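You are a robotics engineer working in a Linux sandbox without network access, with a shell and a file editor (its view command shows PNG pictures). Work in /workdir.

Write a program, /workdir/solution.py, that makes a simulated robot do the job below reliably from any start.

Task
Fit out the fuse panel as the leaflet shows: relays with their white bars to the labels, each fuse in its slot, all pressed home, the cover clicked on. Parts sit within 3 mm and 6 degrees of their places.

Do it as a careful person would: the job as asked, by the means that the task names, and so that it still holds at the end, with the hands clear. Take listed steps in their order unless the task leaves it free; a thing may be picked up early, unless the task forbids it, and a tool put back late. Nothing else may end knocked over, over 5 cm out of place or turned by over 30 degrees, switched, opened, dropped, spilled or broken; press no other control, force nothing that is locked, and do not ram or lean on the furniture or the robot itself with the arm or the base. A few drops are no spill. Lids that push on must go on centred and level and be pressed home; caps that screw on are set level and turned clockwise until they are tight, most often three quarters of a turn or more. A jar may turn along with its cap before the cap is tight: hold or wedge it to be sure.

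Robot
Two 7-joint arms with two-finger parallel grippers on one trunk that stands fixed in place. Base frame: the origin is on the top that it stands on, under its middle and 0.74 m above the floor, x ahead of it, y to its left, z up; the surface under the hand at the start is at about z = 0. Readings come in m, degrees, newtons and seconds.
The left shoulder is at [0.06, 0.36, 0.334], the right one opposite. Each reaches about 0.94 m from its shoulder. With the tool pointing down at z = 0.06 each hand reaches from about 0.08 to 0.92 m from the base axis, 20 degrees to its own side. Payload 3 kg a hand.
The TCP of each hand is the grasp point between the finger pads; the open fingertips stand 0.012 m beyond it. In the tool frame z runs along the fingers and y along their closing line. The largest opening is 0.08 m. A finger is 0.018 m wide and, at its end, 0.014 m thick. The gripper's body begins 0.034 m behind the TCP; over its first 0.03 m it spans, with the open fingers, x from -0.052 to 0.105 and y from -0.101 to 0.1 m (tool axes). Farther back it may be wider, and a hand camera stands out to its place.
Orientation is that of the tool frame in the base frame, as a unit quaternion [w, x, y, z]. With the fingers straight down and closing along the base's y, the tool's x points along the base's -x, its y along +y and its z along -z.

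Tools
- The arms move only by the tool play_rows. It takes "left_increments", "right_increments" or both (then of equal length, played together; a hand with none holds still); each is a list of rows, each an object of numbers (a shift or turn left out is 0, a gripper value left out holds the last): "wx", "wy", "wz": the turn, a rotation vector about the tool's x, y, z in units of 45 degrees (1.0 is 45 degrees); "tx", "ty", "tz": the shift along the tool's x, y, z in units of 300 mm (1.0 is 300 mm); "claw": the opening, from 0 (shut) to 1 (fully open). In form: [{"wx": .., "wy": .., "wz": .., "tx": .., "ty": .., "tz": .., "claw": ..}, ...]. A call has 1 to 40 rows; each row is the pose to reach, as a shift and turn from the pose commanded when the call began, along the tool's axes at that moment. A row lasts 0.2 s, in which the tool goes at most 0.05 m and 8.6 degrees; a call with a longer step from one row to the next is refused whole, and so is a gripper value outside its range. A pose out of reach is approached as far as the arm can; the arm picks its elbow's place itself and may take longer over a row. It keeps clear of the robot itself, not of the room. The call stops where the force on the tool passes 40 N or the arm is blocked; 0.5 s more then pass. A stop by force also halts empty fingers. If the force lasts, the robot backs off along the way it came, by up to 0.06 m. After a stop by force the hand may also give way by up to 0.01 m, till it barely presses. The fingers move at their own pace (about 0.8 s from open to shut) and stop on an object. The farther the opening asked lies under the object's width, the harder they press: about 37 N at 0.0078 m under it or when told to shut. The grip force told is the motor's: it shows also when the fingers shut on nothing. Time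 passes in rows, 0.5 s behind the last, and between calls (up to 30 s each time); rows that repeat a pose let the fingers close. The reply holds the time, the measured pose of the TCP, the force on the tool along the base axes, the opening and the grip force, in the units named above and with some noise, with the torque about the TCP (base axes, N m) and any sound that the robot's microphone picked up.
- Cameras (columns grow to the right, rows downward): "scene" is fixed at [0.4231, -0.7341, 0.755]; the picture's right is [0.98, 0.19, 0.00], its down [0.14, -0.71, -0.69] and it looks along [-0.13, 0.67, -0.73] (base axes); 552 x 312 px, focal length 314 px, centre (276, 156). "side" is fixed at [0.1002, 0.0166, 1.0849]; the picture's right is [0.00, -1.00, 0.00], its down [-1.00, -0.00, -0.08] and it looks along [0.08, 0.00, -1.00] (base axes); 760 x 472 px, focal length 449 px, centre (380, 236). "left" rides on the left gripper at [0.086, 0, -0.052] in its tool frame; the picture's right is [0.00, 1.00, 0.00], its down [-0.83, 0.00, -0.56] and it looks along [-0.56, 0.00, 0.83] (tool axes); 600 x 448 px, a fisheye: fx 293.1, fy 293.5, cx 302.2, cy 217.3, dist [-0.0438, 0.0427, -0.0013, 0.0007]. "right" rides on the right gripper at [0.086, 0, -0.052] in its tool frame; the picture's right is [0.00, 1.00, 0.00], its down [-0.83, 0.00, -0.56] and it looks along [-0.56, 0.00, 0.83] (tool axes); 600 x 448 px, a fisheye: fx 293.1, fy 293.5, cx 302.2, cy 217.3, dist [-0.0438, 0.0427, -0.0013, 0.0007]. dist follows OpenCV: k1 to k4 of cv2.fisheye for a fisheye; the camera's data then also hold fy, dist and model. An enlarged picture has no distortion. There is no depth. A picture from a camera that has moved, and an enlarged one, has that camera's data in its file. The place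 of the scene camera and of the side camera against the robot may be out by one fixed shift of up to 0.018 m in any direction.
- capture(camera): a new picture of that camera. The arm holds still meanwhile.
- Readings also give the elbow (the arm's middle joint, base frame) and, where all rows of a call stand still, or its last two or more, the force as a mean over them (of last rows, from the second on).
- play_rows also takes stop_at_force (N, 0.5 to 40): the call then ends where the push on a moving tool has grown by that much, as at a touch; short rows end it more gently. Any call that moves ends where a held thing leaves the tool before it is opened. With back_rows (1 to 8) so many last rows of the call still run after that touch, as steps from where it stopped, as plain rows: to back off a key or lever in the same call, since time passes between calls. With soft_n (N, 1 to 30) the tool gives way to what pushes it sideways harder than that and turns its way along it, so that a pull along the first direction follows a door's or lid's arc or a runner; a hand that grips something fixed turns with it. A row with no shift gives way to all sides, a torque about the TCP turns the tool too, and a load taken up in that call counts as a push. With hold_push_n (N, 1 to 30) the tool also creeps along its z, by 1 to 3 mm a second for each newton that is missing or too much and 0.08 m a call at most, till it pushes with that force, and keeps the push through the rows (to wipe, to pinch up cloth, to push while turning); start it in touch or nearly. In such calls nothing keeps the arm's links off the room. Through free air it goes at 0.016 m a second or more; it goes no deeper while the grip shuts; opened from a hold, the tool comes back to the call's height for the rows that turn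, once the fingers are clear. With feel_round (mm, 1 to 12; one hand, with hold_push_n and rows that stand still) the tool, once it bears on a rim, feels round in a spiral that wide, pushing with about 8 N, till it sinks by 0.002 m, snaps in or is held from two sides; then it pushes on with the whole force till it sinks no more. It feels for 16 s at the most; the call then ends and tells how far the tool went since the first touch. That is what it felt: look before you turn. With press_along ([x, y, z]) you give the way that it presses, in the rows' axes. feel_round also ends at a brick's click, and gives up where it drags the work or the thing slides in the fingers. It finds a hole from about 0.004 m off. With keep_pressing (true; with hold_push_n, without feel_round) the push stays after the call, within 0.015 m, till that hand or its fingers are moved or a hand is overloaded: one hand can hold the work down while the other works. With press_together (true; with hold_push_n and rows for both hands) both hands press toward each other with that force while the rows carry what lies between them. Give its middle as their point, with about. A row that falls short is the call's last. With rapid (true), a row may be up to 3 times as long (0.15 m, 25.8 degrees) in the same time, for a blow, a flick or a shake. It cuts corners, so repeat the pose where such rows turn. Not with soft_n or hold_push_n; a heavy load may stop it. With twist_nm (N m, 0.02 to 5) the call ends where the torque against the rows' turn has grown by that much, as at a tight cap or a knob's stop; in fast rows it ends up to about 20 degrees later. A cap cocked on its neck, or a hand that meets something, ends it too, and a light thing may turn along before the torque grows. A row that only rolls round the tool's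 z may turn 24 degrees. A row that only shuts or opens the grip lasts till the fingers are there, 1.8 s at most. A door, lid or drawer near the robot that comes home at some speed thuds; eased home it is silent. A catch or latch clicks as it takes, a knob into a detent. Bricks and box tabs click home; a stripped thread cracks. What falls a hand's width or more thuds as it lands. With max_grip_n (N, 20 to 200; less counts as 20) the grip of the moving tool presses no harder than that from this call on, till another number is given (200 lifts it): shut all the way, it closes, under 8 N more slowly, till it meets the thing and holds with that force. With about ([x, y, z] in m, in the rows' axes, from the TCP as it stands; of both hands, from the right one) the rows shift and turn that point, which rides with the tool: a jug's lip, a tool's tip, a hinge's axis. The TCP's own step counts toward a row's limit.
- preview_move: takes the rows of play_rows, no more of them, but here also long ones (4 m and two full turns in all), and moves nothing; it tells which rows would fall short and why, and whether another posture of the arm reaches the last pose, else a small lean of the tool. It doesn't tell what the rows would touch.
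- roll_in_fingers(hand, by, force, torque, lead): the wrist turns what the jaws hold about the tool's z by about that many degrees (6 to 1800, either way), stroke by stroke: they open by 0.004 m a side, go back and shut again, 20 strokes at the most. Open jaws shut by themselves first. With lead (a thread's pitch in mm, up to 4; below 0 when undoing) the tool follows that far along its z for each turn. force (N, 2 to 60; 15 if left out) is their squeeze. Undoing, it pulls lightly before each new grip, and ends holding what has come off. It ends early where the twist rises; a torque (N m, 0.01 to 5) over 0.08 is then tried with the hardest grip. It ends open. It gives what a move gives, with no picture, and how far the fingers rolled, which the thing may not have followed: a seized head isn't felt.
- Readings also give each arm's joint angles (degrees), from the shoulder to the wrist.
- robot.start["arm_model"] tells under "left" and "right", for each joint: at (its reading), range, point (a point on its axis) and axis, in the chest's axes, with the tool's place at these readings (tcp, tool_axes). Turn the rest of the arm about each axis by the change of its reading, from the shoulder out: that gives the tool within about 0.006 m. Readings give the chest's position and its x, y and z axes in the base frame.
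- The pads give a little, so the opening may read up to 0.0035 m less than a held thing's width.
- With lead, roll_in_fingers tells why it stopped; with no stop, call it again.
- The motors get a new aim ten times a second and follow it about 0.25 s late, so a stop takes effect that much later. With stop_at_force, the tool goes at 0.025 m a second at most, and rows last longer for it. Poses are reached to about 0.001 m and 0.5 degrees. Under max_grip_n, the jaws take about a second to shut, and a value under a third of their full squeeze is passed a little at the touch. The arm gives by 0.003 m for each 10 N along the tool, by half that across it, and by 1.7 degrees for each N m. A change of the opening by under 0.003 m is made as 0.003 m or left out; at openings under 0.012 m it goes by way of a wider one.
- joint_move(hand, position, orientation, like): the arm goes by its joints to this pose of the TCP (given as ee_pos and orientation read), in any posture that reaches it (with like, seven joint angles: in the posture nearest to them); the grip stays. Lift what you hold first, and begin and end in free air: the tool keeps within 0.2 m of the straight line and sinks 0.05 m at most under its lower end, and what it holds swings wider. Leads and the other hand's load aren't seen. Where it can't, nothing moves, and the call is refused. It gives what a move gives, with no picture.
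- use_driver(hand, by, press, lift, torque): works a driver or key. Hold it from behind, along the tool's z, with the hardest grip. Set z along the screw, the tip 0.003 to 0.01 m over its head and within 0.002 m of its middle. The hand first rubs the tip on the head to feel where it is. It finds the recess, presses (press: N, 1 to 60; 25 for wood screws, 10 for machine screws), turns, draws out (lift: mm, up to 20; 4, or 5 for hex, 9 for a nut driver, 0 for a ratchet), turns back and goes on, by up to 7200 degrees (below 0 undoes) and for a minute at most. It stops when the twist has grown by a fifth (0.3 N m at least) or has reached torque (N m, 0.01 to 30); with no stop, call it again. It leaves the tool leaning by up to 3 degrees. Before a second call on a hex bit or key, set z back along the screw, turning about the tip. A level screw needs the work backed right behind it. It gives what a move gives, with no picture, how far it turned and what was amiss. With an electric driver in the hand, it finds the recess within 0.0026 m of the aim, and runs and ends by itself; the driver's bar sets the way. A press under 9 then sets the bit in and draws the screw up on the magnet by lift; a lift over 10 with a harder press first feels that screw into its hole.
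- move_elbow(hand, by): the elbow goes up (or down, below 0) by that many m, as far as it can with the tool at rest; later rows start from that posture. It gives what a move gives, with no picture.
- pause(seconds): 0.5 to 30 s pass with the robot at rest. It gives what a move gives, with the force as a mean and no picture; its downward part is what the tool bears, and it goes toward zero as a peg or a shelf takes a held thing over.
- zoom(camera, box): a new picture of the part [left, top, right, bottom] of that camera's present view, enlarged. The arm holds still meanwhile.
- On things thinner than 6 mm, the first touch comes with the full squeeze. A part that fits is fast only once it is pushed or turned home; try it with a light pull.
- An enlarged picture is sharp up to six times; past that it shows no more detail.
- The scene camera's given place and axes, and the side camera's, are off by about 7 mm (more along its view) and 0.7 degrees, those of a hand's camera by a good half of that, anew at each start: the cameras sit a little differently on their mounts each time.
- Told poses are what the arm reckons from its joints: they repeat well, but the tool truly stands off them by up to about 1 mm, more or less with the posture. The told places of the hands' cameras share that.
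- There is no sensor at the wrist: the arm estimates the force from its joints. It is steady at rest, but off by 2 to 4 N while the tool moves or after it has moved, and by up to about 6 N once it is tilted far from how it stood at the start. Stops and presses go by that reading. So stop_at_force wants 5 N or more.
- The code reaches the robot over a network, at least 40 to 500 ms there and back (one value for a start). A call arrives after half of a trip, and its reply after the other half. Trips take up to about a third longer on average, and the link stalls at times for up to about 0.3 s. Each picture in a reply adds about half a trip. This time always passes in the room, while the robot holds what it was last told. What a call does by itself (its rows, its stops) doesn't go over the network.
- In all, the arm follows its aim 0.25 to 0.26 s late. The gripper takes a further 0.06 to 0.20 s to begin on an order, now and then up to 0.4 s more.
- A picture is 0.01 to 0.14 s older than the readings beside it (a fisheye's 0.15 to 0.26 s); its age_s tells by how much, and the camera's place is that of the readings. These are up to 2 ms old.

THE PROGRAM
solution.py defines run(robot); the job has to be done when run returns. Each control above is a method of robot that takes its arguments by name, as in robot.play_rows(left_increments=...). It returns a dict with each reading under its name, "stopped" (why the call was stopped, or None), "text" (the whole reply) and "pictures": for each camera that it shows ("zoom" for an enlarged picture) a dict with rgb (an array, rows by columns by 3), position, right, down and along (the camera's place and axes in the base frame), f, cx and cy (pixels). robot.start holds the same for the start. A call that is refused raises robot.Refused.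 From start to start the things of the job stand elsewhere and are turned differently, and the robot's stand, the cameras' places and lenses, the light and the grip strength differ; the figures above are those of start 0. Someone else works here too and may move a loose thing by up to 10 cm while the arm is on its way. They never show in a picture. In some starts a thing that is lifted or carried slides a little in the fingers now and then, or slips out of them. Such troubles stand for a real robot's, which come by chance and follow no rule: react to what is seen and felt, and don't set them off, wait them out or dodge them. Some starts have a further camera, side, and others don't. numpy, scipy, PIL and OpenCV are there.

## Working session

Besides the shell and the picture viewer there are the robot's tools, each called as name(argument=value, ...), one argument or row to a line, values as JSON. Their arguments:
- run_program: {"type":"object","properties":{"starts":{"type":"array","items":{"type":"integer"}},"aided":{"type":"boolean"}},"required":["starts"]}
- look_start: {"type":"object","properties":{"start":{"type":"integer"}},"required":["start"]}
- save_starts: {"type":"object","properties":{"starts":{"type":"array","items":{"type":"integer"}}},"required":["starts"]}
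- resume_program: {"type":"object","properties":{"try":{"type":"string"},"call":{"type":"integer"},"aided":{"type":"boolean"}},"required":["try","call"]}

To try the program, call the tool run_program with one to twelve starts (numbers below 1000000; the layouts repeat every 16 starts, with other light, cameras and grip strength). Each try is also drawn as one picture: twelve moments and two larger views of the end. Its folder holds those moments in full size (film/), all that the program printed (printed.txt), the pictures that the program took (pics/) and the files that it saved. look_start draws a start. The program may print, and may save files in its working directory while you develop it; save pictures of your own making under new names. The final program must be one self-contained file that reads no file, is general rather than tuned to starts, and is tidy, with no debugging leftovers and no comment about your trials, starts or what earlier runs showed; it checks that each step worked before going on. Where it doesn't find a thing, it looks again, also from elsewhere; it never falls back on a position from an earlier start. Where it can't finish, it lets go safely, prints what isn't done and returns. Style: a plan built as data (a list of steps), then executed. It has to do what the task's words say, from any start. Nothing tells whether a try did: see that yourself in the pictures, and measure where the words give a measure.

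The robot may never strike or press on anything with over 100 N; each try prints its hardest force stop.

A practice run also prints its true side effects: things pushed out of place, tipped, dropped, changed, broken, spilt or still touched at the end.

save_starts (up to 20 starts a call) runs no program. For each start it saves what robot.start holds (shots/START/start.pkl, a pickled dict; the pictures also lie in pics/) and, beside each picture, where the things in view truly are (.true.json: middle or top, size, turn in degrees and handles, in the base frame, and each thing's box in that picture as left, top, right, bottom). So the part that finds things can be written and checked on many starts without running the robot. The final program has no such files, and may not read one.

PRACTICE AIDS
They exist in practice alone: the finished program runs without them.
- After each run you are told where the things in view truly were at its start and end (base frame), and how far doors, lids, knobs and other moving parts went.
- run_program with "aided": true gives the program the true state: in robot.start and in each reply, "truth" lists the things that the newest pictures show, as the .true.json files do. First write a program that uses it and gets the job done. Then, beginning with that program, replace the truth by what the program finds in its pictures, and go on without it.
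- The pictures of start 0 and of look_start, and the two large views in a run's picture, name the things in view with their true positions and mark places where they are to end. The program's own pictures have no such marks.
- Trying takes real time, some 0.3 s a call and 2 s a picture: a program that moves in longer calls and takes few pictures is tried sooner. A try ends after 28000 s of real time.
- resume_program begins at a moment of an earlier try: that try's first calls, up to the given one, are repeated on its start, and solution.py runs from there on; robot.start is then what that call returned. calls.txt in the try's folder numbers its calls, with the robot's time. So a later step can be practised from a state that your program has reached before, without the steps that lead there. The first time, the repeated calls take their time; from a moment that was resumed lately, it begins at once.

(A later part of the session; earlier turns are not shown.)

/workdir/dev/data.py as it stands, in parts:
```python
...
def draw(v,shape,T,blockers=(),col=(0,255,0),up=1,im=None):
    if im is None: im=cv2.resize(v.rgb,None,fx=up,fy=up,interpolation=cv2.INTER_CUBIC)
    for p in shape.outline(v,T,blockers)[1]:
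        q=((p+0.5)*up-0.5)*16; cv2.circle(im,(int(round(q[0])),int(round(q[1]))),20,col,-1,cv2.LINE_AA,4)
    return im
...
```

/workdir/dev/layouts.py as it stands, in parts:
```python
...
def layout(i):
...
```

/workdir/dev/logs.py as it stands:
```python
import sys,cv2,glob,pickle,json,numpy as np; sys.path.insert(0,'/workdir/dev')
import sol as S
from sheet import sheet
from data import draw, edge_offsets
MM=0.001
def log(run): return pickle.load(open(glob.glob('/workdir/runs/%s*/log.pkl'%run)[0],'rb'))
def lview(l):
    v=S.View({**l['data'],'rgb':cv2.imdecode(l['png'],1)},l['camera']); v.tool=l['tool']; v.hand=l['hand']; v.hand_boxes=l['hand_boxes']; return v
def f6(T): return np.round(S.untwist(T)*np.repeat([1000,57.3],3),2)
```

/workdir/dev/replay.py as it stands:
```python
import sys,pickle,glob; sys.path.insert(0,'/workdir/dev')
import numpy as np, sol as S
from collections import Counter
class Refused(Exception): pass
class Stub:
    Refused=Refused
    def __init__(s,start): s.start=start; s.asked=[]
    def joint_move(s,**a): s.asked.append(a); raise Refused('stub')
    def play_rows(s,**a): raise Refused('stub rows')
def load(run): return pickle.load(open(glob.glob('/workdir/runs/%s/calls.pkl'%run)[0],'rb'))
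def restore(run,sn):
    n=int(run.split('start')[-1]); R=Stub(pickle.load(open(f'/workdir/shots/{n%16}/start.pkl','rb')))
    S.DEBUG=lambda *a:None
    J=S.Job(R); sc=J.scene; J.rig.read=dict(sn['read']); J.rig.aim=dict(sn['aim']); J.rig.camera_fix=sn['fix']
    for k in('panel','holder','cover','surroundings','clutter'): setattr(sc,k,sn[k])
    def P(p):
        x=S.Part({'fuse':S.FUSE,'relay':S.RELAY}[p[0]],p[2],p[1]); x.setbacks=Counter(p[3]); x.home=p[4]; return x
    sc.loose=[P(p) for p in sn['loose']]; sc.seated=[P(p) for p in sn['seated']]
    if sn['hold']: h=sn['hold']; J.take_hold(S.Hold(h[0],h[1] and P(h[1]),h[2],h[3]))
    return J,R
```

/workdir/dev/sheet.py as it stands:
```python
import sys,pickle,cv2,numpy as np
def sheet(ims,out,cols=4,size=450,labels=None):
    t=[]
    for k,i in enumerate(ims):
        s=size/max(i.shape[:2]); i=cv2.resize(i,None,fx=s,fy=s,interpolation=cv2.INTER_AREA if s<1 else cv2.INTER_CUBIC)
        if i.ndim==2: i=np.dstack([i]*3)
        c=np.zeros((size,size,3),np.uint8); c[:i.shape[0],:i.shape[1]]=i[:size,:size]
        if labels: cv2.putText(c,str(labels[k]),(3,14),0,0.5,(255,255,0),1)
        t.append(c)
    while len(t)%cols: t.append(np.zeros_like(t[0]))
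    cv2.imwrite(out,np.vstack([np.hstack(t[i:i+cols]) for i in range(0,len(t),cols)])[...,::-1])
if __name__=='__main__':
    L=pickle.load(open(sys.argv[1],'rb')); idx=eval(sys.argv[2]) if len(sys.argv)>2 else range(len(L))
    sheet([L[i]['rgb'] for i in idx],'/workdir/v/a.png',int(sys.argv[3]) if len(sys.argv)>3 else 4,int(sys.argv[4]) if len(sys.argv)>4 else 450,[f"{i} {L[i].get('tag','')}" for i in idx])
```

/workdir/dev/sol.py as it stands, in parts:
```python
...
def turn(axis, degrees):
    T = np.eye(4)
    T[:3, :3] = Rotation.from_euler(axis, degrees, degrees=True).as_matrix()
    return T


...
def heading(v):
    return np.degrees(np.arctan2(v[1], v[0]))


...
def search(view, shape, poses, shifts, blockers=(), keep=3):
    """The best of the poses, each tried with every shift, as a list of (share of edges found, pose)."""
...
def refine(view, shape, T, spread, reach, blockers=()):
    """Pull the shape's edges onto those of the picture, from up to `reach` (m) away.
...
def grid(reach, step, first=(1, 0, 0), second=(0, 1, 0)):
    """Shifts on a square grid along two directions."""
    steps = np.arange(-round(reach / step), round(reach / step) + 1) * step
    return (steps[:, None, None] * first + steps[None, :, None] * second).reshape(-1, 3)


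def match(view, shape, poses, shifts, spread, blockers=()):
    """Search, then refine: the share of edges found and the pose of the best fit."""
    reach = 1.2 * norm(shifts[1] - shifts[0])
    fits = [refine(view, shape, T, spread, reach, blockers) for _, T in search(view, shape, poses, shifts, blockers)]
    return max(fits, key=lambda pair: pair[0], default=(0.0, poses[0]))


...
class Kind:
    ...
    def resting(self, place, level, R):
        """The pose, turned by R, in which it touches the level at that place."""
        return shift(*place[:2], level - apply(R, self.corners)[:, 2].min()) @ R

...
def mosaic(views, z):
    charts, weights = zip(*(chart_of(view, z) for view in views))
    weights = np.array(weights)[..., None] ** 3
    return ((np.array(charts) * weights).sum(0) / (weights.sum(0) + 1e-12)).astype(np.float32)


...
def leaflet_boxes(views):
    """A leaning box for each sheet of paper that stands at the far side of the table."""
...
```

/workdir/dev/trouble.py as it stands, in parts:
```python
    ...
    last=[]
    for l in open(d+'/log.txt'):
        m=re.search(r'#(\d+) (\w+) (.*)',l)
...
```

View /workdir/v/a.png

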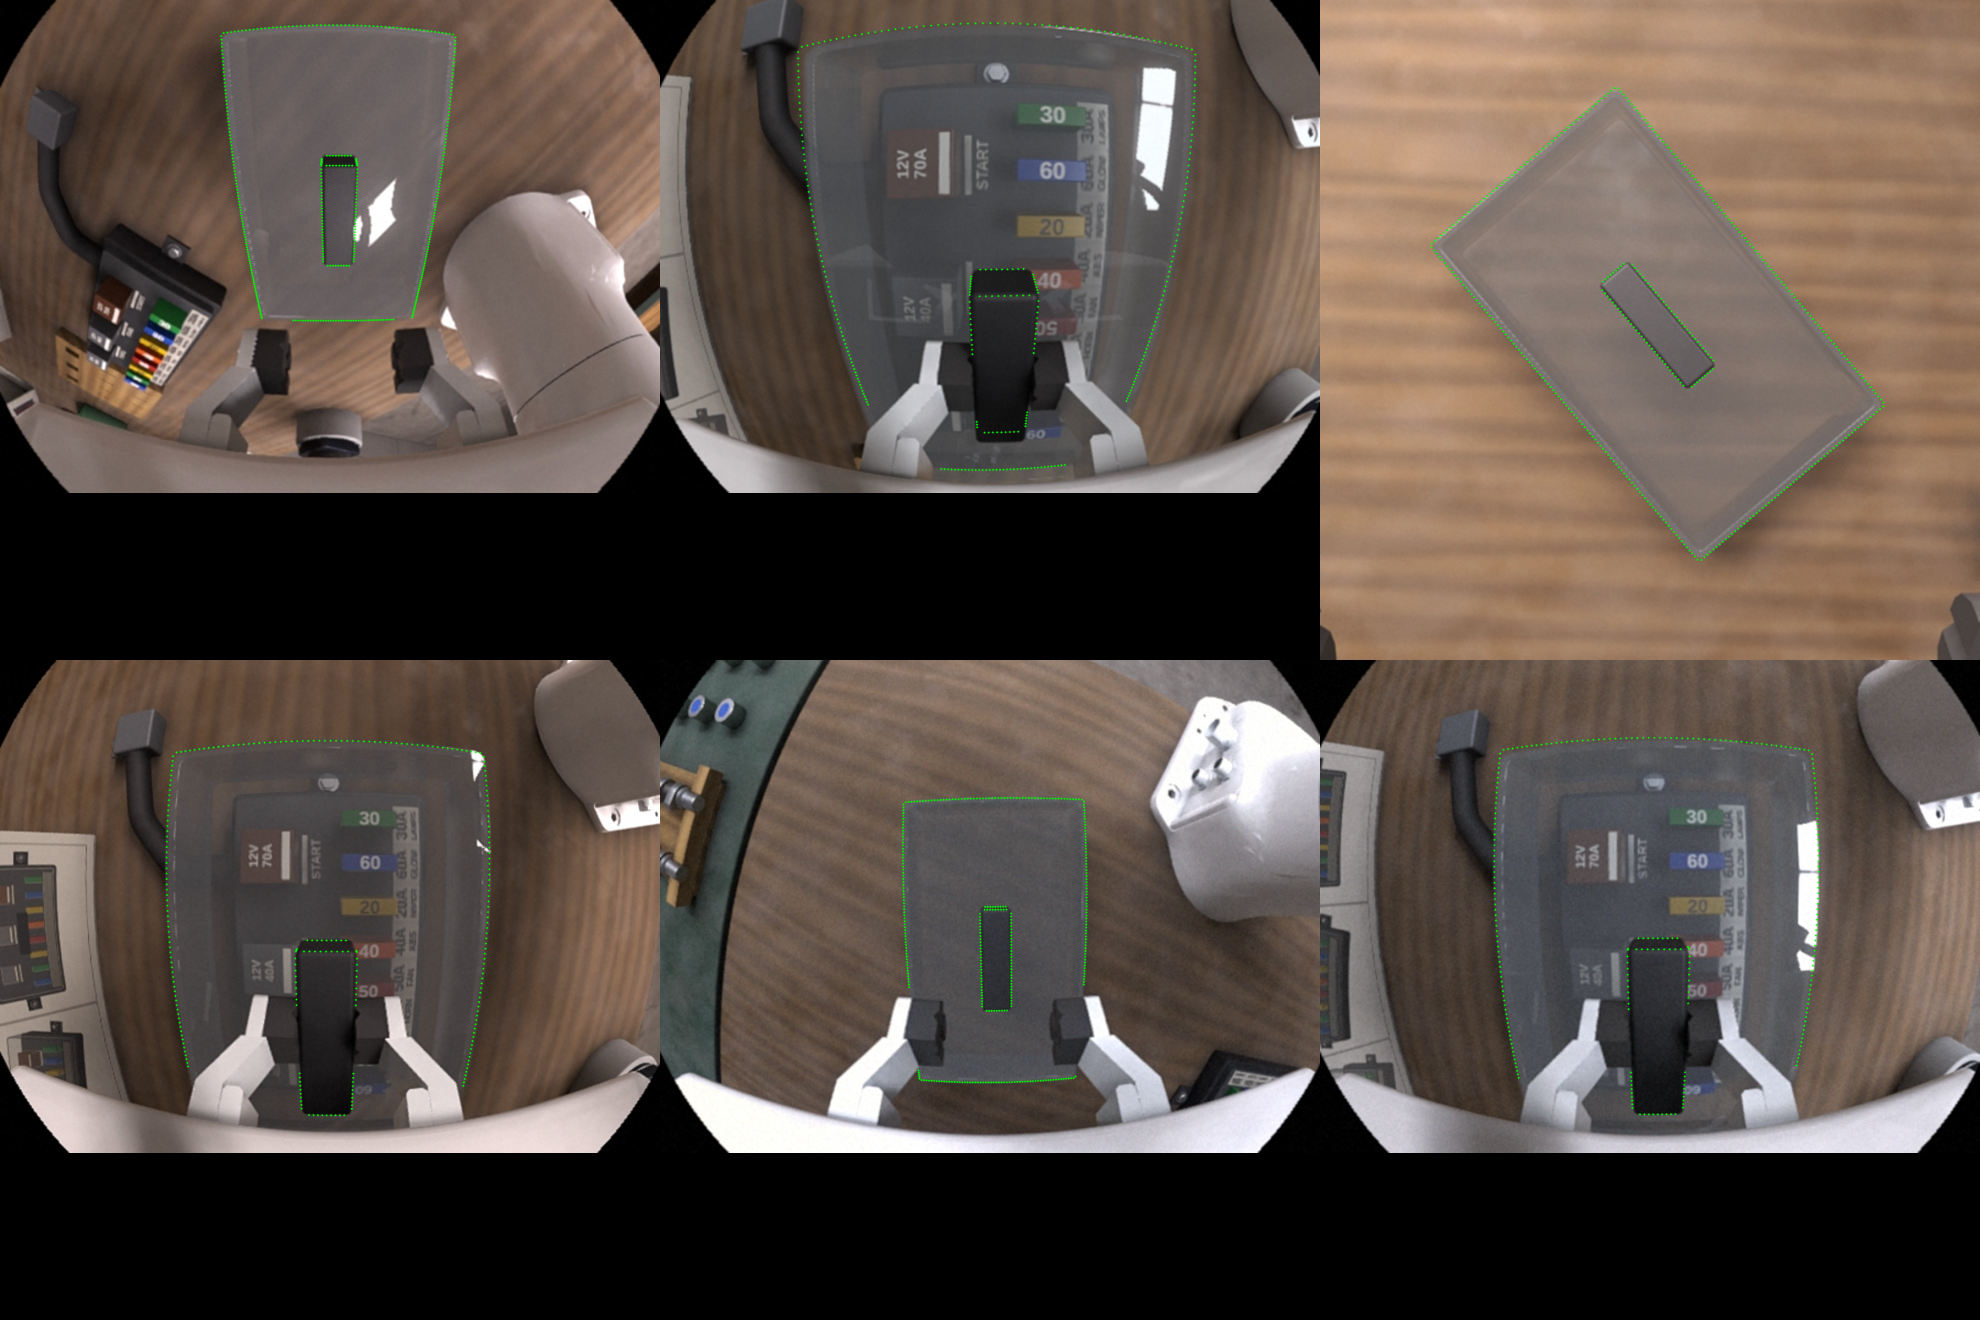

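```bash
cd /workdir/dev && cat > t_id.py <<'E'
from logs import *
ims=[]
for r,k in(('013_start35',61),('013_start34',71)):
    l=log(r)[k]; v=lview(l); K=S.RELAY; bl=l['blockers']; place=l['pose'][:3,3]
    for rest in K.rests[:4]:
        poses=[K.resting(place,0.018,S.turn('z',yaw)@rest) for yaw in range(0,360,6)]
        c=S.search(v,K.shape,poses,S.grid(10*MM,MM),bl,keep=4)
        print(r,[(round(float(s),2),round(S.heading(T[:3,2])),round(float(S.refine(v,K.shape,T,None,1.2*MM,bl)[0]),2)) for s,T in c])
    poses=[K.resting(place,0.018,S.turn('z',yaw)@rest) for yaw in range(0,360,6) for rest in K.rests[:4]]
    print(len(bl),v.eye,place)
    s,T=S.match(v,K.shape,poses,S.grid(10*MM,MM),None,[]); print(s); ims.append(draw(v,K.shape,T))
    s,T=S.match(v,K.shape,poses,S.grid(10*MM,MM),None,bl); print(s); ims.append(draw(v,K.shape,T,bl))
sheet(ims,'/workdir/v/a.png',4,480)
E
OMP_NUM_THREADS=1 timeout 550 python3 t_id.py
```

```text
013_start35 [(0.62, -84, 0.84), (0.36, 96, 0.44), (0.35, -174, 0.37), (0.35, -96, 0.55)]
013_start35 [(0.46, -84, 0.68), (0.4, 6, 0.41), (0.35, -174, 0.38), (0.35, 96, 0.45)]
013_start35 [(0.51, -84, 0.73), (0.37, 6, 0.37), (0.35, 96, 0.42), (0.33, -174, 0.36)]
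013_start35 [(0.51, -84, 0.74), (0.37, 6, 0.36), (0.36, 96, 0.47), (0.36, -174, 0.38)]
15 [ 0.34643185 -0.12605758  0.11559988] [ 0.34996703 -0.03263948  0.03189964]
0.8427651673291694
0.8427651673291694
013_start34 [(0.53, 0, 0.68), (0.42, 180, 0.52), (0.31, -12, 0.38), (0.31, 12, 0.41)]
013_start34 [(0.44, 0, 0.39), (0.38, 180, 0.46), (0.31, -90, 0.35), (0.31, 90, 0.36)]
013_start34 [(0.45, 0, 0.45), (0.38, 180, 0.5), (0.31, -90, 0.34), (0.3, 90, 0.36)]
013_start34 [(0.43, 0, 0.45), (0.37, 180, 0.46), (0.31, -90, 0.36), (0.31, 90, 0.37)]
15 [0.45489325 0.08332775 0.11978277] [0.36211584 0.07844688 0.0320256 ]
0.6754854732189521
0.6754854732189521
```

View /workdir/v/a.png

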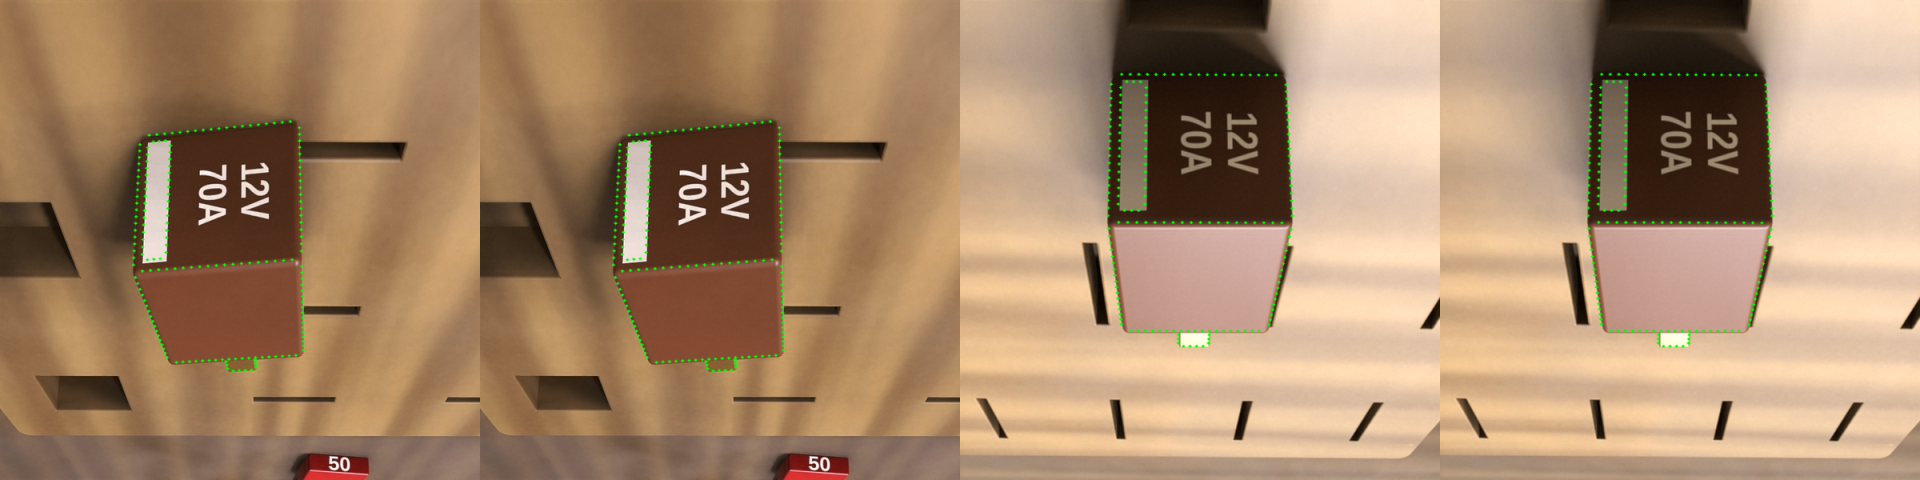

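```bash
cd /workdir/dev && cat t_prev2.py | head -24; python3 - <<'E'
import pickle,numpy as np,collections,re
from scipy.optimize import minimize
rows=pickle.load(open('prevr.pkl','rb'))
print(collections.Counter(re.sub(r'[-\d.]+','N',x[3])[:230] for x in rows).most_common(6))
ok=np.array([x[2] for x in rows])
for m in ([0,0,0,0,0],[0.021,0.022,0,0,0],[0.021,0.022,0.01,0,0],[0.021,0.022,0.02,0,0],[0.021,0.022,0,0.01,0],[0.021,0.022,0,-0.02,0],[0.021,0.022,0,0,0.02],[0.021,0.022,0,0,0.04]):
    b=np.array([(x[5][:,:5]-m).min(1).max() for x in rows])
    print(m,[(lo,int(s.sum()),round(float(ok[s].mean()),2)) for lo,hi in((-.02,-.01),(-.01,0),(0,.01),(.01,.02),(.02,.03),(.03,.05)) for s in[(b>=lo)&(b<hi)] if s.any()])
E
```

```text
from replay import *
import cv2
D,Q=pickle.load(open('prevq.pkl','rb'))
S.DEBUG=lambda *a:None
J=S.Job(Stub(pickle.load(open('/workdir/shots/0/start.pkl','rb')))); J.scene.surroundings=[]; rig=J.rig
rows=[]
for o,q in zip(D,Q):
    if not len(q): continue
    h,T,r,q0,qo=o; b,_=rig.balls(h,q); ob,_=rig.balls(S.OTHER[h],qo[None]); sd=S.SIDE[h]
    own=S.ARM_FEET[:6] if h=='left' else S.ARM_FEET[6:]; oth=S.ARM_FEET[6:] if h=='left' else S.ARM_FEET[:6]
    d=lambda B,bb:(S.distance_to(B,bb[...,:3])-bb[...,3]).min(1)
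    arm=rig.arm[h]
    C=np.c_[d(own,b[:,S.WRIST:]),d(oth,b[:,S.ELBOW:]),d(S.ROBOT_POST,b[:,S.ELBOW:]),S.ball_gap(b[:,:S.UPPER_ARM+1],b[:,S.WRIST:]),S.ball_gap(b[:,S.ELBOW:],ob),np.minimum(q-arm.low,arm.high-q).min(1)]
    rows.append((h,T,'no clear' not in r,r,q,C))
pickle.dump(rows,open('prevr.pkl','wb'))
best=np.array([x[5][:,:5].min(1).max() for x in rows]); ok=np.array([x[2] for x in rows])
for a,b in zip([-1,-.02,-.01,0,.01,.02,.03,.04,.06,.1],[-.02,-.01,0,.01,.02,.03,.04,.06,.1,1]):
    m=(best>=a)&(best<b); print(a,b,m.sum(),(ok[m]).mean().round(2))
im=np.full((400,1200,3),255,np.uint8)
for x,bb in zip(rows,best):
    p=x[1][:3,3]; c=(int(600-p[1]*S.SIDE[x[0]]*950),int(390-p[0]*1000))
    if bb>0.02: cv2.circle(im,c,2 if x[2] else 4,(0,160,0) if x[2] else ((0,0,255) if 'body' in x[3] else (255,0,0) if 'other arm' in x[3] else (0,0,0)),-1)
cv2.imwrite('../v/a.png',im)
[('every row is in reach', 2399), ("left hand would fall short: row N (row N: the arm would meet the robot's body; short by N m and N degrees; another posture of the arm reaches the last pose)", 306), ("right hand would fall short: row N (row N: the arm would meet the robot's body; short by N m and N degrees; another posture of the arm reaches the last pose)", 267), ("right hand would fall short: row N (row N: the arm would meet the robot's body; short by N m and N degrees; no clear posture reaches the last pose from here; it does with the tool turned by [N, N, N] degrees about the base axes)", 186), ('left hand would fall short: row N (row N: joint N at its end (N is at the shoulder); short by N m and N degrees; another posture of the arm reaches the last pose)', 173), ("left hand would fall short: row N (row N: the arm would meet the robot's body; short by N m and N degrees; no clear posture reaches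 the last pose from here; it does with the tool turned by [N, N, N] degrees about the base axes)", 157)]
[0, 0, 0, 0, 0] [(-0.02, 238, 0.24), (-0.01, 270, 0.35), (0, 263, 0.54), (0.01, 277, 0.63), (0.02, 281, 0.75), (0.03, 468, 0.95)]
[0.021, 0.022, 0, 0, 0] [(-0.02, 241, 0.39), (-0.01, 265, 0.54), (0, 282, 0.75), (0.01, 279, 0.92), (0.02, 242, 0.97), (0.03, 446, 1.0)]
[0.021, 0.022, 0.01, 0, 0] [(-0.02, 255, 0.47), (-0.01, 253, 0.55), (0, 292, 0.77), (0.01, 268, 0.93), (0.02, 240, 0.97), (0.03, 431, 1.0)]
[0.021, 0.022, 0.02, 0, 0] [(-0.02, 248, 0.49), (-0.01, 265, 0.58), (0, 280, 0.77), (0.01, 268, 0.93), (0.02, 225, 0.97), (0.03, 421, 1.0)]
[0.021, 0.022, 0, 0.01, 0] [(-0.02, 251, 0.42), (-0.01, 266, 0.56), (0, 289, 0.76), (0.01, 278, 0.92), (0.02, 235, 0.98), (0.03, 444, 1.0)]
[0.021, 0.022, 0, -0.02, 0] [(-0.02, 236, 0.4), (-0.01, 256, 0.52), (0, 280, 0.73), (0.01, 272, 0.91), (0.02, 238, 0.97), (0.03, 462, 0.99)]
[0.021, 0.022, 0, 0, 0.02] [(-0.02, 245, 0.42), (-0.01, 270, 0.56), (0, 277, 0.75), (0.01, 275, 0.93), (0.02, 241, 0.97), (0.03, 441, 1.0)]
[0.021, 0.022, 0, 0, 0.04] [(-0.02, 237, 0.43), (-0.01, 275, 0.59), (0, 278, 0.79), (0.01, 271, 0.94), (0.02, 235, 0.98), (0.03, 437, 1.0)]
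```

```bash
cd /workdir/dev && cat > t_leaf.py <<'E'
from logs import *
from layouts import layout
OV={}
for r in sorted(glob.glob('/workdir/runs/013_start*')):
    L=pickle.load(open(r+'/log.pkl','rb')); ks=[k for k,l in enumerate(L) if l['tag']=='overview']
    groups=[]
    for k in ks:
        if groups and groups[-1][-1]==k-1 and len(groups[-1])<5 and not(L[k]['hand']=='left' and L[k-1]['hand']=='right'): groups[-1].append(k)
        else: groups.append([k])
    OV[int(r[-2:])]=[[L[k] for k in g] for g in groups[:4]]
pickle.dump(OV,open('overviews.pkl','wb'))
ims=[];lab=[]
for n,G in OV.items():
    lt=layout(n%16)['leaf']
    for j,g in enumerate(G[:3]):
        V=[lview(l) for l in g]; B=S.leaflet_boxes(V)
        own=[(round(m[1,3]-h[1]+.012-lt['centre'][1],3),round(m[1,3]+h[1]-.012-lt['centre'][1],3)) for m,h in B if abs(m[1,3]-lt['centre'][1])<0.3]
        print(n,j,len(V),np.array(own).tolist(),len(B))
        if (n,j) in((39,1),(39,0),(40,2),(33,0)):
            m=S.mosaic(V,0); ims.append(np.clip(np.dstack([128+m[...,0]*110,128+m[...,1]*250,((m[...,1]<-0.12)&(m[...,0]>0.3))*255]),0,255).astype(np.uint8)[::-1,::-1][:170]); lab.append((n,j))
cv2.imwrite('/workdir/v/a.png',cv2.resize(np.vstack(ims),None,fx=1.6,fy=1.6)[...,::-1]); print(lab)
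E
OMP_NUM_THREADS=1 timeout 550 python3 t_leaf.py
```

```text
33 0 4 [[-0.205, 0.213]] 2
33 1 5 [[-0.205, 0.213]] 1
33 2 4 [[-0.205, 0.219]] 2
34 0 4 [[-0.207, 0.199]] 3
34 1 5 [[-0.211, 0.199]] 3
34 2 4 [[-0.212, 0.202], [0.199, 0.228]] 3
35 0 4 [[-0.216, 0.208]] 2
35 1 5 [[-0.216, 0.208], [-0.272, -0.08]] 3
35 2 4 [[-0.173, 0.211]] 2
36 0 4 [[-0.211, 0.205]] 3
36 1 5 [[-0.205, 0.211], [-0.227, -0.199]] 3
38 0 4 [[-0.208, 0.206]] 2
38 1 5 [[-0.204, 0.212]] 2
38 2 4 [[-0.214, 0.194]] 3
39 0 4 [[-0.206, 0.208]] 3
39 1 5 [[-0.205, 0.207]] 2
39 2 4 [[-0.212, 0.148]] 2
40 0 4 [[-0.2, 0.211]] 2
40 1 5 [[-0.205, 0.212]] 1
40 2 4 [[-0.063, 0.211]] 2
42 0 4 [[-0.213, 0.207]] 2
42 1 5 [[-0.211, 0.211]] 3
42 2 4 [[-0.219, 0.201]] 2
44 0 4 [[-0.205, 0.215]] 2
44 1 5 [[-0.207, 0.209]] 2
44 2 4 [[-0.079, 0.211]] 2
45 0 4 [[-0.213, 0.203]] 3
45 1 5 [[-0.21, 0.208]] 2
47 0 4 [[-0.203, 0.161]] 2
47 1 5 [[-0.208, 0.208]] 2
47 2 4 [[-0.221, 0.215]] 2
48 0 4 [[-0.206, 0.203]] 2
[(33, 0), (39, 0), (39, 1), (40, 2)]
```

View /workdir/v/a.png

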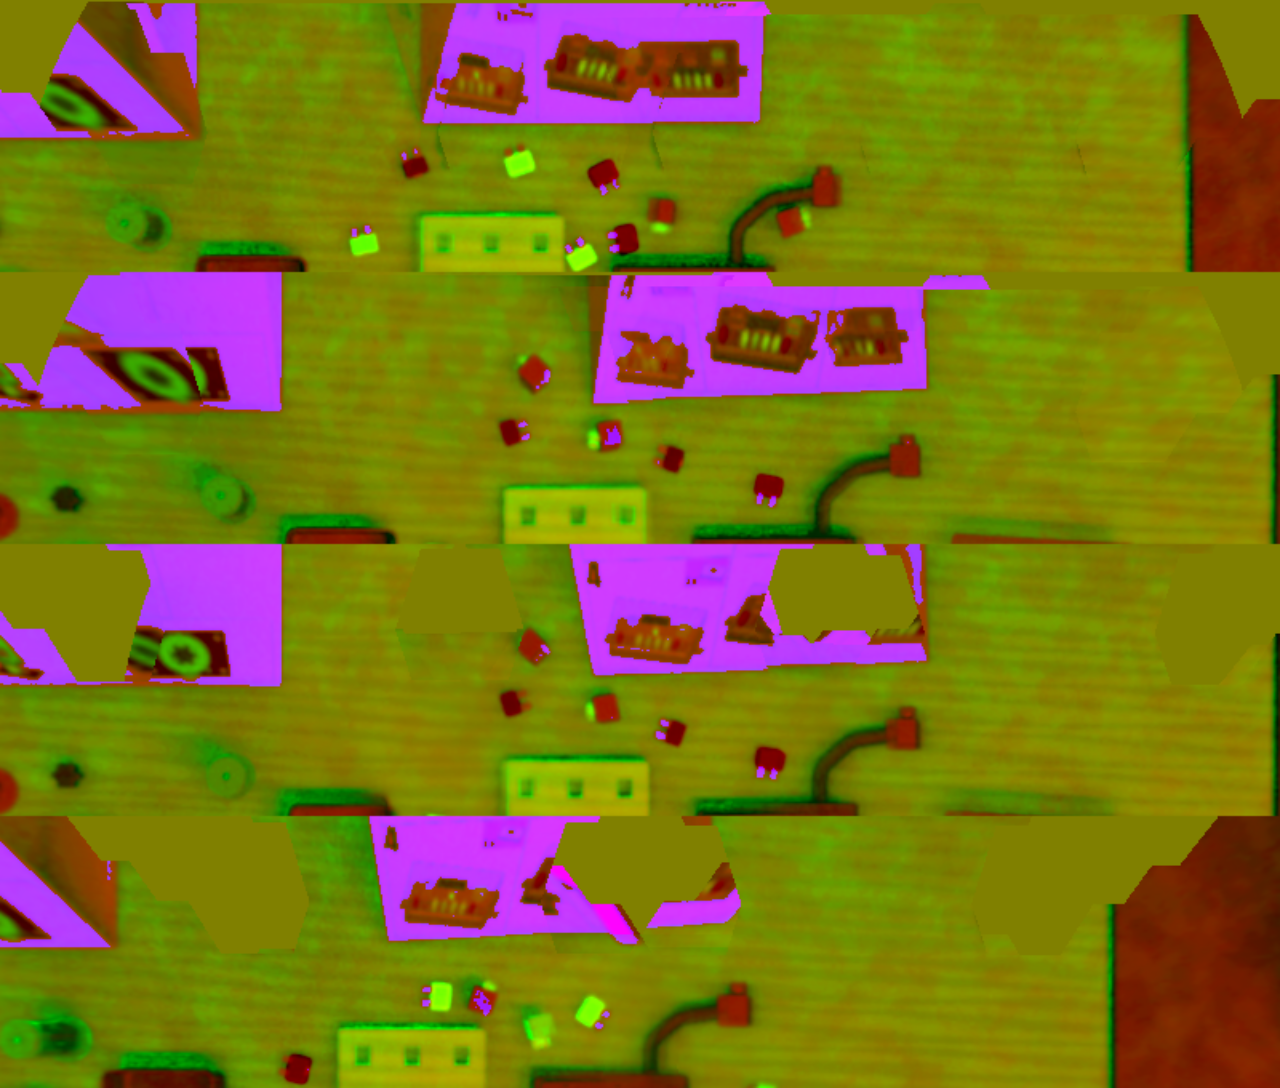

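```bash
cd /workdir && grep -E "left the tool|thud|heard" runs/01[123]_start*/log.txt | grep -v snap | sed 's/runs\/0//; s/\/log.txt//; s/; the commanded.*//' | cut -c1-150; echo; grep -h "in_slot" runs/013_start*/log.txt | awk '{gsub(/[(,\[\])]/," "); printf "%.2f:%.1f  ", $5,$8}'; echo; grep -h " push " runs/013_start*/log.txt | sed 's/stopped.*//' | awk '{gsub(/[(,\[\])]/," "); printf "%.0f/%.1f/%d  ", $6,$7*1000,$8}'; echo;  grep -h " entry " runs/013_start*/log.txt | awk '{gsub(/[(,\[\])]/," "); printf "%.1f ", $6*1000}'
```

```text
13_start33: 244.2 c100   joint_move stopped (left hand): the held thing left the tool
13_start33: 723.6 c298   joint_move heard: thud
13_start34: 602.5 c326   joint_move heard: thud
13_start34: 602.5 c326   joint_move stopped (left hand): the held thing left the tool
13_start34: 967.1 c531   joint_move heard: thud
13_start34: 967.1 c531   joint_move stopped (right hand): the held thing left the tool
13_start35: 216.5 c92   play_rows stopped in row 7 (right hand): the held thing left the tool
13_start36: 191.7 c83   play_rows stopped in row 6 (right hand): the held thing left the tool
13_start38: 351.7 c149   play_rows stopped in row 7 (right hand): the held thing left the tool
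13_start38:1024.2 c396   joint_move heard: thud
13_start44: 659.2 c365   joint_move heard: thud
13_start44: 659.2 c365   joint_move stopped (left hand): the held thing left the tool
13_start44: 865.7 c478   joint_move stopped (left hand): the held thing left the tool

0.81:0.3  0.16:2.0  0.16:-2.0  0.18:1.5  0.91:-1.7  0.93:0.5  0.96:-0.3  0.95:-0.4  0.36:3.0  0.96:-0.1  0.96:0.7  0.96:-0.1  0.96:0.2  0.96:-0.0  0.93:0.1  0.94:1.1  0.86:-0.4  0.16:-2.1  0.16:-2.0  0.97:-0.1  0.96:-0.3  0.95:1.1  0.96:0.8  0.35:-2.0  0.96:-0.8  0.95:0.1  0.96:0.4  0.96:1.7  0.89:-0.2  0.16:-1.0  0.90:-0.4  0.97:-0.4  0.16:7.0  0.95:-1.0  0.94:-1.1  0.95:-0.5  0.96:-0.5  0.96:-1.0  0.96:0.3  0.96:0.0  0.04:-2.0  0.96:1.0  0.16:-1.0  0.76:1.1  0.86:-0.5  0.17:10.9  0.21:6.0  0.17:6.0  0.17:10.9  0.16:6.0  0.88:0.9  0.91:-0.6  0.84:0.3  0.96:-0.2  0.94:0.2  0.96:-0.9  0.96:-0.4  0.96:-0.3  0.96:1.6  0.87:-0.3  0.91:0.4  0.88:-1.6  0.92:-0.5  0.90:-0.8  0.96:5.2  0.23:4.1  0.96:-0.7  0.34:-2.0  0.90:0.3  0.70:0.6  0.86:-0.8  0.94:-0.6  0.96:-0.0  0.96:0.4  0.96:0.8  0.96:0.7  0.96:-0.0  0.96:0.5  0.90:0.2  0.93:-0.5  0.89:-0.6  0.89:-0.3  0.95:1.5  0.94:1.8  0.96:0.0  0.96:1.9  0.95:4.1  0.96:-0.9  0.96:-0.1  0.96:0.2  0.92:0.2  0.83:0.3  0.94:-0.4  0.96:1.4  0.94:-0.6  0.96:0.5  0.87:5.5  0.96:-0.1  0.96:-0.5  0.96:0.5  0.94:-0.8  
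27/0.5/1  26/0.5/1  20/0.2/1  28/-0.2/1  24/-0.9/1  26/-1.2/1  22/-0.6/1  28/1.8/1  25/1.0/1  24/1.1/1  34/-3.0/1  22/-0.2/1  27/0.3/1  19/0.4/1  33/-1.3/1  34/-2.2/1  26/1.2/1  35/-4.0/1  21/1.0/1  26/1.8/1  21/1.4/1  20/0.4/1  20/-2.4/1  1/0.6/1  23/1.1/1  18/0.9/0  22/-1.0/1  23/1.3/1  21/-0.0/1  19/-0.0/1  19/-0.2/1  20/0.4/1  22/2.3/1  28/0.7/1  -0/0.7/1  20/1.3/0  24/-0.3/1  26/0.1/1  26/-0.8/1  25/0.1/1  18/-0.7/1  30/-1.8/1  29/0.5/1  33/0.8/1  31/0.6/1  29/0.7/1  19/0.1/1  20/1.4/1  19/2.1/0  22/-0.0/1  1/-0.5/1  18/0.0/1  23/3.0/0  30/2.6/0  35/2.2/0  20/1.2/1  16/-0.6/1  0/0.9/1  22/0.8/0  29/0.3/1  21/1.2/1  24/-0.4/1  34/-2.2/1  22/-1.1/1  24/0.4/1  21/-1.0/1  21/-0.4/1  20/-0.4/1  24/2.8/0  25/-0.7/1  27/-2.8/1  23/0.0/1  20/0.1/1  19/0.3/1  22/-0.6/1  33/-1.7/1  24/0.6/1  2/0.3/1  30/3.5/0  32/1.5/0  38/-0.3/0  24/1.3/1  17/0.1/1  19/0.3/1  18/0.0/1  27/-0.1/1  30/-0.3/1  22/-0.1/1  24/-0.4/1  27/-0.1/1  29/0.3/1  34/2.8/0  39/0.5/0  6/1.8/0  1/1.0/1  25/0.5/1  36/-1.2/1  4/-0.6/1  22/-0.2/1  
3.5 3.0 2.6 4.1 3.9 4.3 3.6 3.5 4.1 3.1 5.1 3.3 3.4 -34.3 -34.5 -33.5 -33.2 -33.2 -33.2 -30.1 -30.3 -30.4 -30.4 -30.3 -30.3 2.9 4.2 4.7 4.0 5.3 2.7 3.2 4.2 3.3 5.3 3.5 2.5 3.4 4.4 4.7 3.2 3.8 2.7 3.5 2.9 3.5 2.9 3.3 3.8 3.4 4.5 4.2 3.1 -2.4 4.2 3.4 2.9 3.1 2.6 2.0 -1.2 2.2 2.6 4.1 3.3 4.3 3.5 -3.1 2.8 3.2 2.7 3.8 4.5 4.8 0.8 3.5 4.4 3.6 3.6 3.8 5.6 2.9 3.6 3.2 4.2 5.1 3.6 5.0 3.9 2.7 3.1 3.3 3.0 3.5 3.3 3.6 3.9 3.0 3.8 3.1 4.7 5.2 3.9 
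```

```bash
cd /workdir && grep -n -B7 -m1 "entry.*-0.034" runs/013_start34/log.txt | cut -c1-250; echo; for x in "34 326" "34 531" "44 365" "44 478"; do set -- $x; echo "-- $x"; grep -B4 -A1 -m1 " c$2 " runs/013_start$1/log.txt | cut -c1-150 | grep -v posture; awk -v c=$2 '{n=substr($2,2)+0} n>c && /identify|trouble|restage|direct/ {print substr($0,1,150); if(++k>5) exit}' runs/013_start$1/log.txt; done
```

```text
77- 416.2 c196   play_rows right hand out of reach, approached as far as the arm can: row 2 (row 2: the arm would meet the robot's body; short by 0.007 m and 0.0 degrees)
78- 416.2 c197 #45 in_hand (0.5349, [-0.04 0.21 1.08 -0.42 -0.27 -0.03])
79- 416.2 c197 #46 in_hand (0.5349, [-0.04 0.21 1.08 -0.42 -0.27 -0.03])
80- 416.2 c198 #47 panel (0.9667, [0.67 -0.11 0.29 -0.08 -0.03 0.06])
81- 419.2 c199   play_rows right hand out of reach, approached as far as the arm can: row 3 (row 3: the arm would meet the robot's body; short by 0.006 m and 0.0 degrees)
82- 420.1 c200   play_rows right hand out of reach, approached as far as the arm can: row 1 (row 1: the arm would meet the robot's body; short by 0.016 m and 0.0 degrees)
83- 421.1 c201   play_rows right hand out of reach, approached as far as the arm can: row 2 (row 2: the arm would meet the robot's body; short by 0.003 m and 0.0 degrees)
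84: 421.1 c201 entry ([0.50 0.46], -0.0343, [0.20 0.80 1.30], None)

-- 34 326
 581.2 c315 #84 in_hand (0.5862, [0.64 2.83 0.33 -2.80 -0.09 0.86])
 581.2 c315 #85 in_hand (0.5862, [0.64 2.83 0.33 -2.80 -0.09 0.86])
 588.6 c319 #86 taker ((0.9094, 0.7664, 0.7216, 0.7068), [0.43 -0.83 -1.08 0.48 0.11 -0.52])
 593.2 c321 took (0.0273, [-3.80 1.50 2.90], [-2.80 0.80 -1.50])
 602.5 c326   joint_move heard: thud
 602.5 c326   joint_move stopped (left hand): the held thing left the tool; the commanded pose is now the measured one
 634.6 c342 #93 identify (((0.51, relay), (0.72, relay)), (0.446, 0.076, 0.014), brown)
 634.6 c342 direct (the brown relay, right, 0.635, 0.02704)
 697.5 c377 direct (the blue fuse, left, 0.3324, 0.02695)
 725.4 c393 #102 identify (((0.9, fuse)), (0.348, 0.075, 0.023), blue)
 725.4 c393 trouble fit the blue fuse: the blue fuse sat badly in the left hand
 725.4 c393 direct (the blue fuse, left, 0.2186, 0.02695)
-- 34 531
 954.5 c523 #124 identify (((0.88, fuse)), (0.348, 0.078, 0.022), red)
 954.5 c523 direct (the red fuse, right, 0.2432, 0.02695)
 957.4 c526 #125 hover (0.8963, [0.02 -0.04 -0.05 -0.11 0.04 -0.05])
 963.4 c529 picked (right, 0.0284, 0.02901)
 967.1 c531   joint_move heard: thud
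 967.1 c531   joint_move stopped (right hand): the held thing left the tool; the commanded pose is now the measured one
 986.7 c545 #132 identify (((0.26, fuse), (0.22, fuse)), (0.42, 0.711, 0.005), None)
 999.9 c547 #133 identify (((0.2, fuse), (0.32, fuse)), (0.41, 0.797, 0.014), None)
 999.9 c548 #134 identify (((0.29, fuse), (0.34, fuse)), (0.551, 0.781, 0.015), None)
 999.9 c549 #135 identify (((0.95, fuse)), (0.375, 0.061, 0.022), red)
 999.9 c549 direct (the red fuse, left, 0.8609, 0.02695)
1075.3 c587 direct (the orange fuse, left, 1.588, 0.02696)
-- 44 365
 634.3 c351 picked (right, 0.0282, 0.029)
 640.6 c355 #77 in_hand (0.8843, [-0.07 1.84 1.42 -0.68 -0.23 -0.04])
 646.7 c359 #78 taker ((0.7851), [-0.66 -1.74 -1.34 0.51 0.08 0.04])
 650.3 c361 took (0.0282, [-1.80 -0.70 0.90], [0.80 -0.30 0.10])
 659.2 c365   joint_move heard: thud
 659.2 c365   joint_move stopped (left hand): the held thing left the tool; the commanded pose is now the measured one
 683.6 c382 #86 identify (((0.28, fuse), (0.24, fuse)), (0.418, 0.507, 0.005), None)
 683.6 c383 #87 identify (((0.22, fuse), (0.25, fuse)), (0.39, 0.619, 0.011), None)
 694.4 c385 #88 identify (((0.28, fuse), (0.45, fuse)), (0.286, 0.615, 0.014), red)
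 694.4 c386 #89 identify (((0.86, fuse)), (0.409, -0.132, 0.022), yellow)
 694.4 c386 direct (the yellow fuse, right, 0.9249, 0.02695)
 741.9 c410 trouble fit the yellow fuse: no way for the left arm
-- 44 478
 861.9 c477 refused joint_move was refused: it found no way there; nothing moved
 861.9 c477 refused joint_move was refused: it found no way there; nothing moved
 861.9 c477 refused joint_move was refused: it found no way there; nothing moved
 861.9 c477 trouble fit the red fuse: no way for the left arm
 865.7 c478   joint_move stopped (left hand): the held thing left the tool; the commanded pose is now the measured one
 886.5 c493 #109 identify (((0.27, fuse), (0.25, fuse)), (0.418, 0.508, 0.004), None)
 886.5 c494 #110 identify (((0.2, fuse), (0.25, fuse)), (0.41, 0.621, 0.014), orange)
 897.0 c496 #111 identify (((0.19, fuse), (0.3, fuse)), (0.433, 0.331, 0.015), orange)
 897.0 c497 #112 identify (((0.27, fuse), (0.77, fuse)), (0.359, -0.066, 0.032), red)
 897.0 c497 restage (the red fuse, right, 2.156, 2.06)
 916.8 c505 trouble fit the red fuse: no way for the right arm
```

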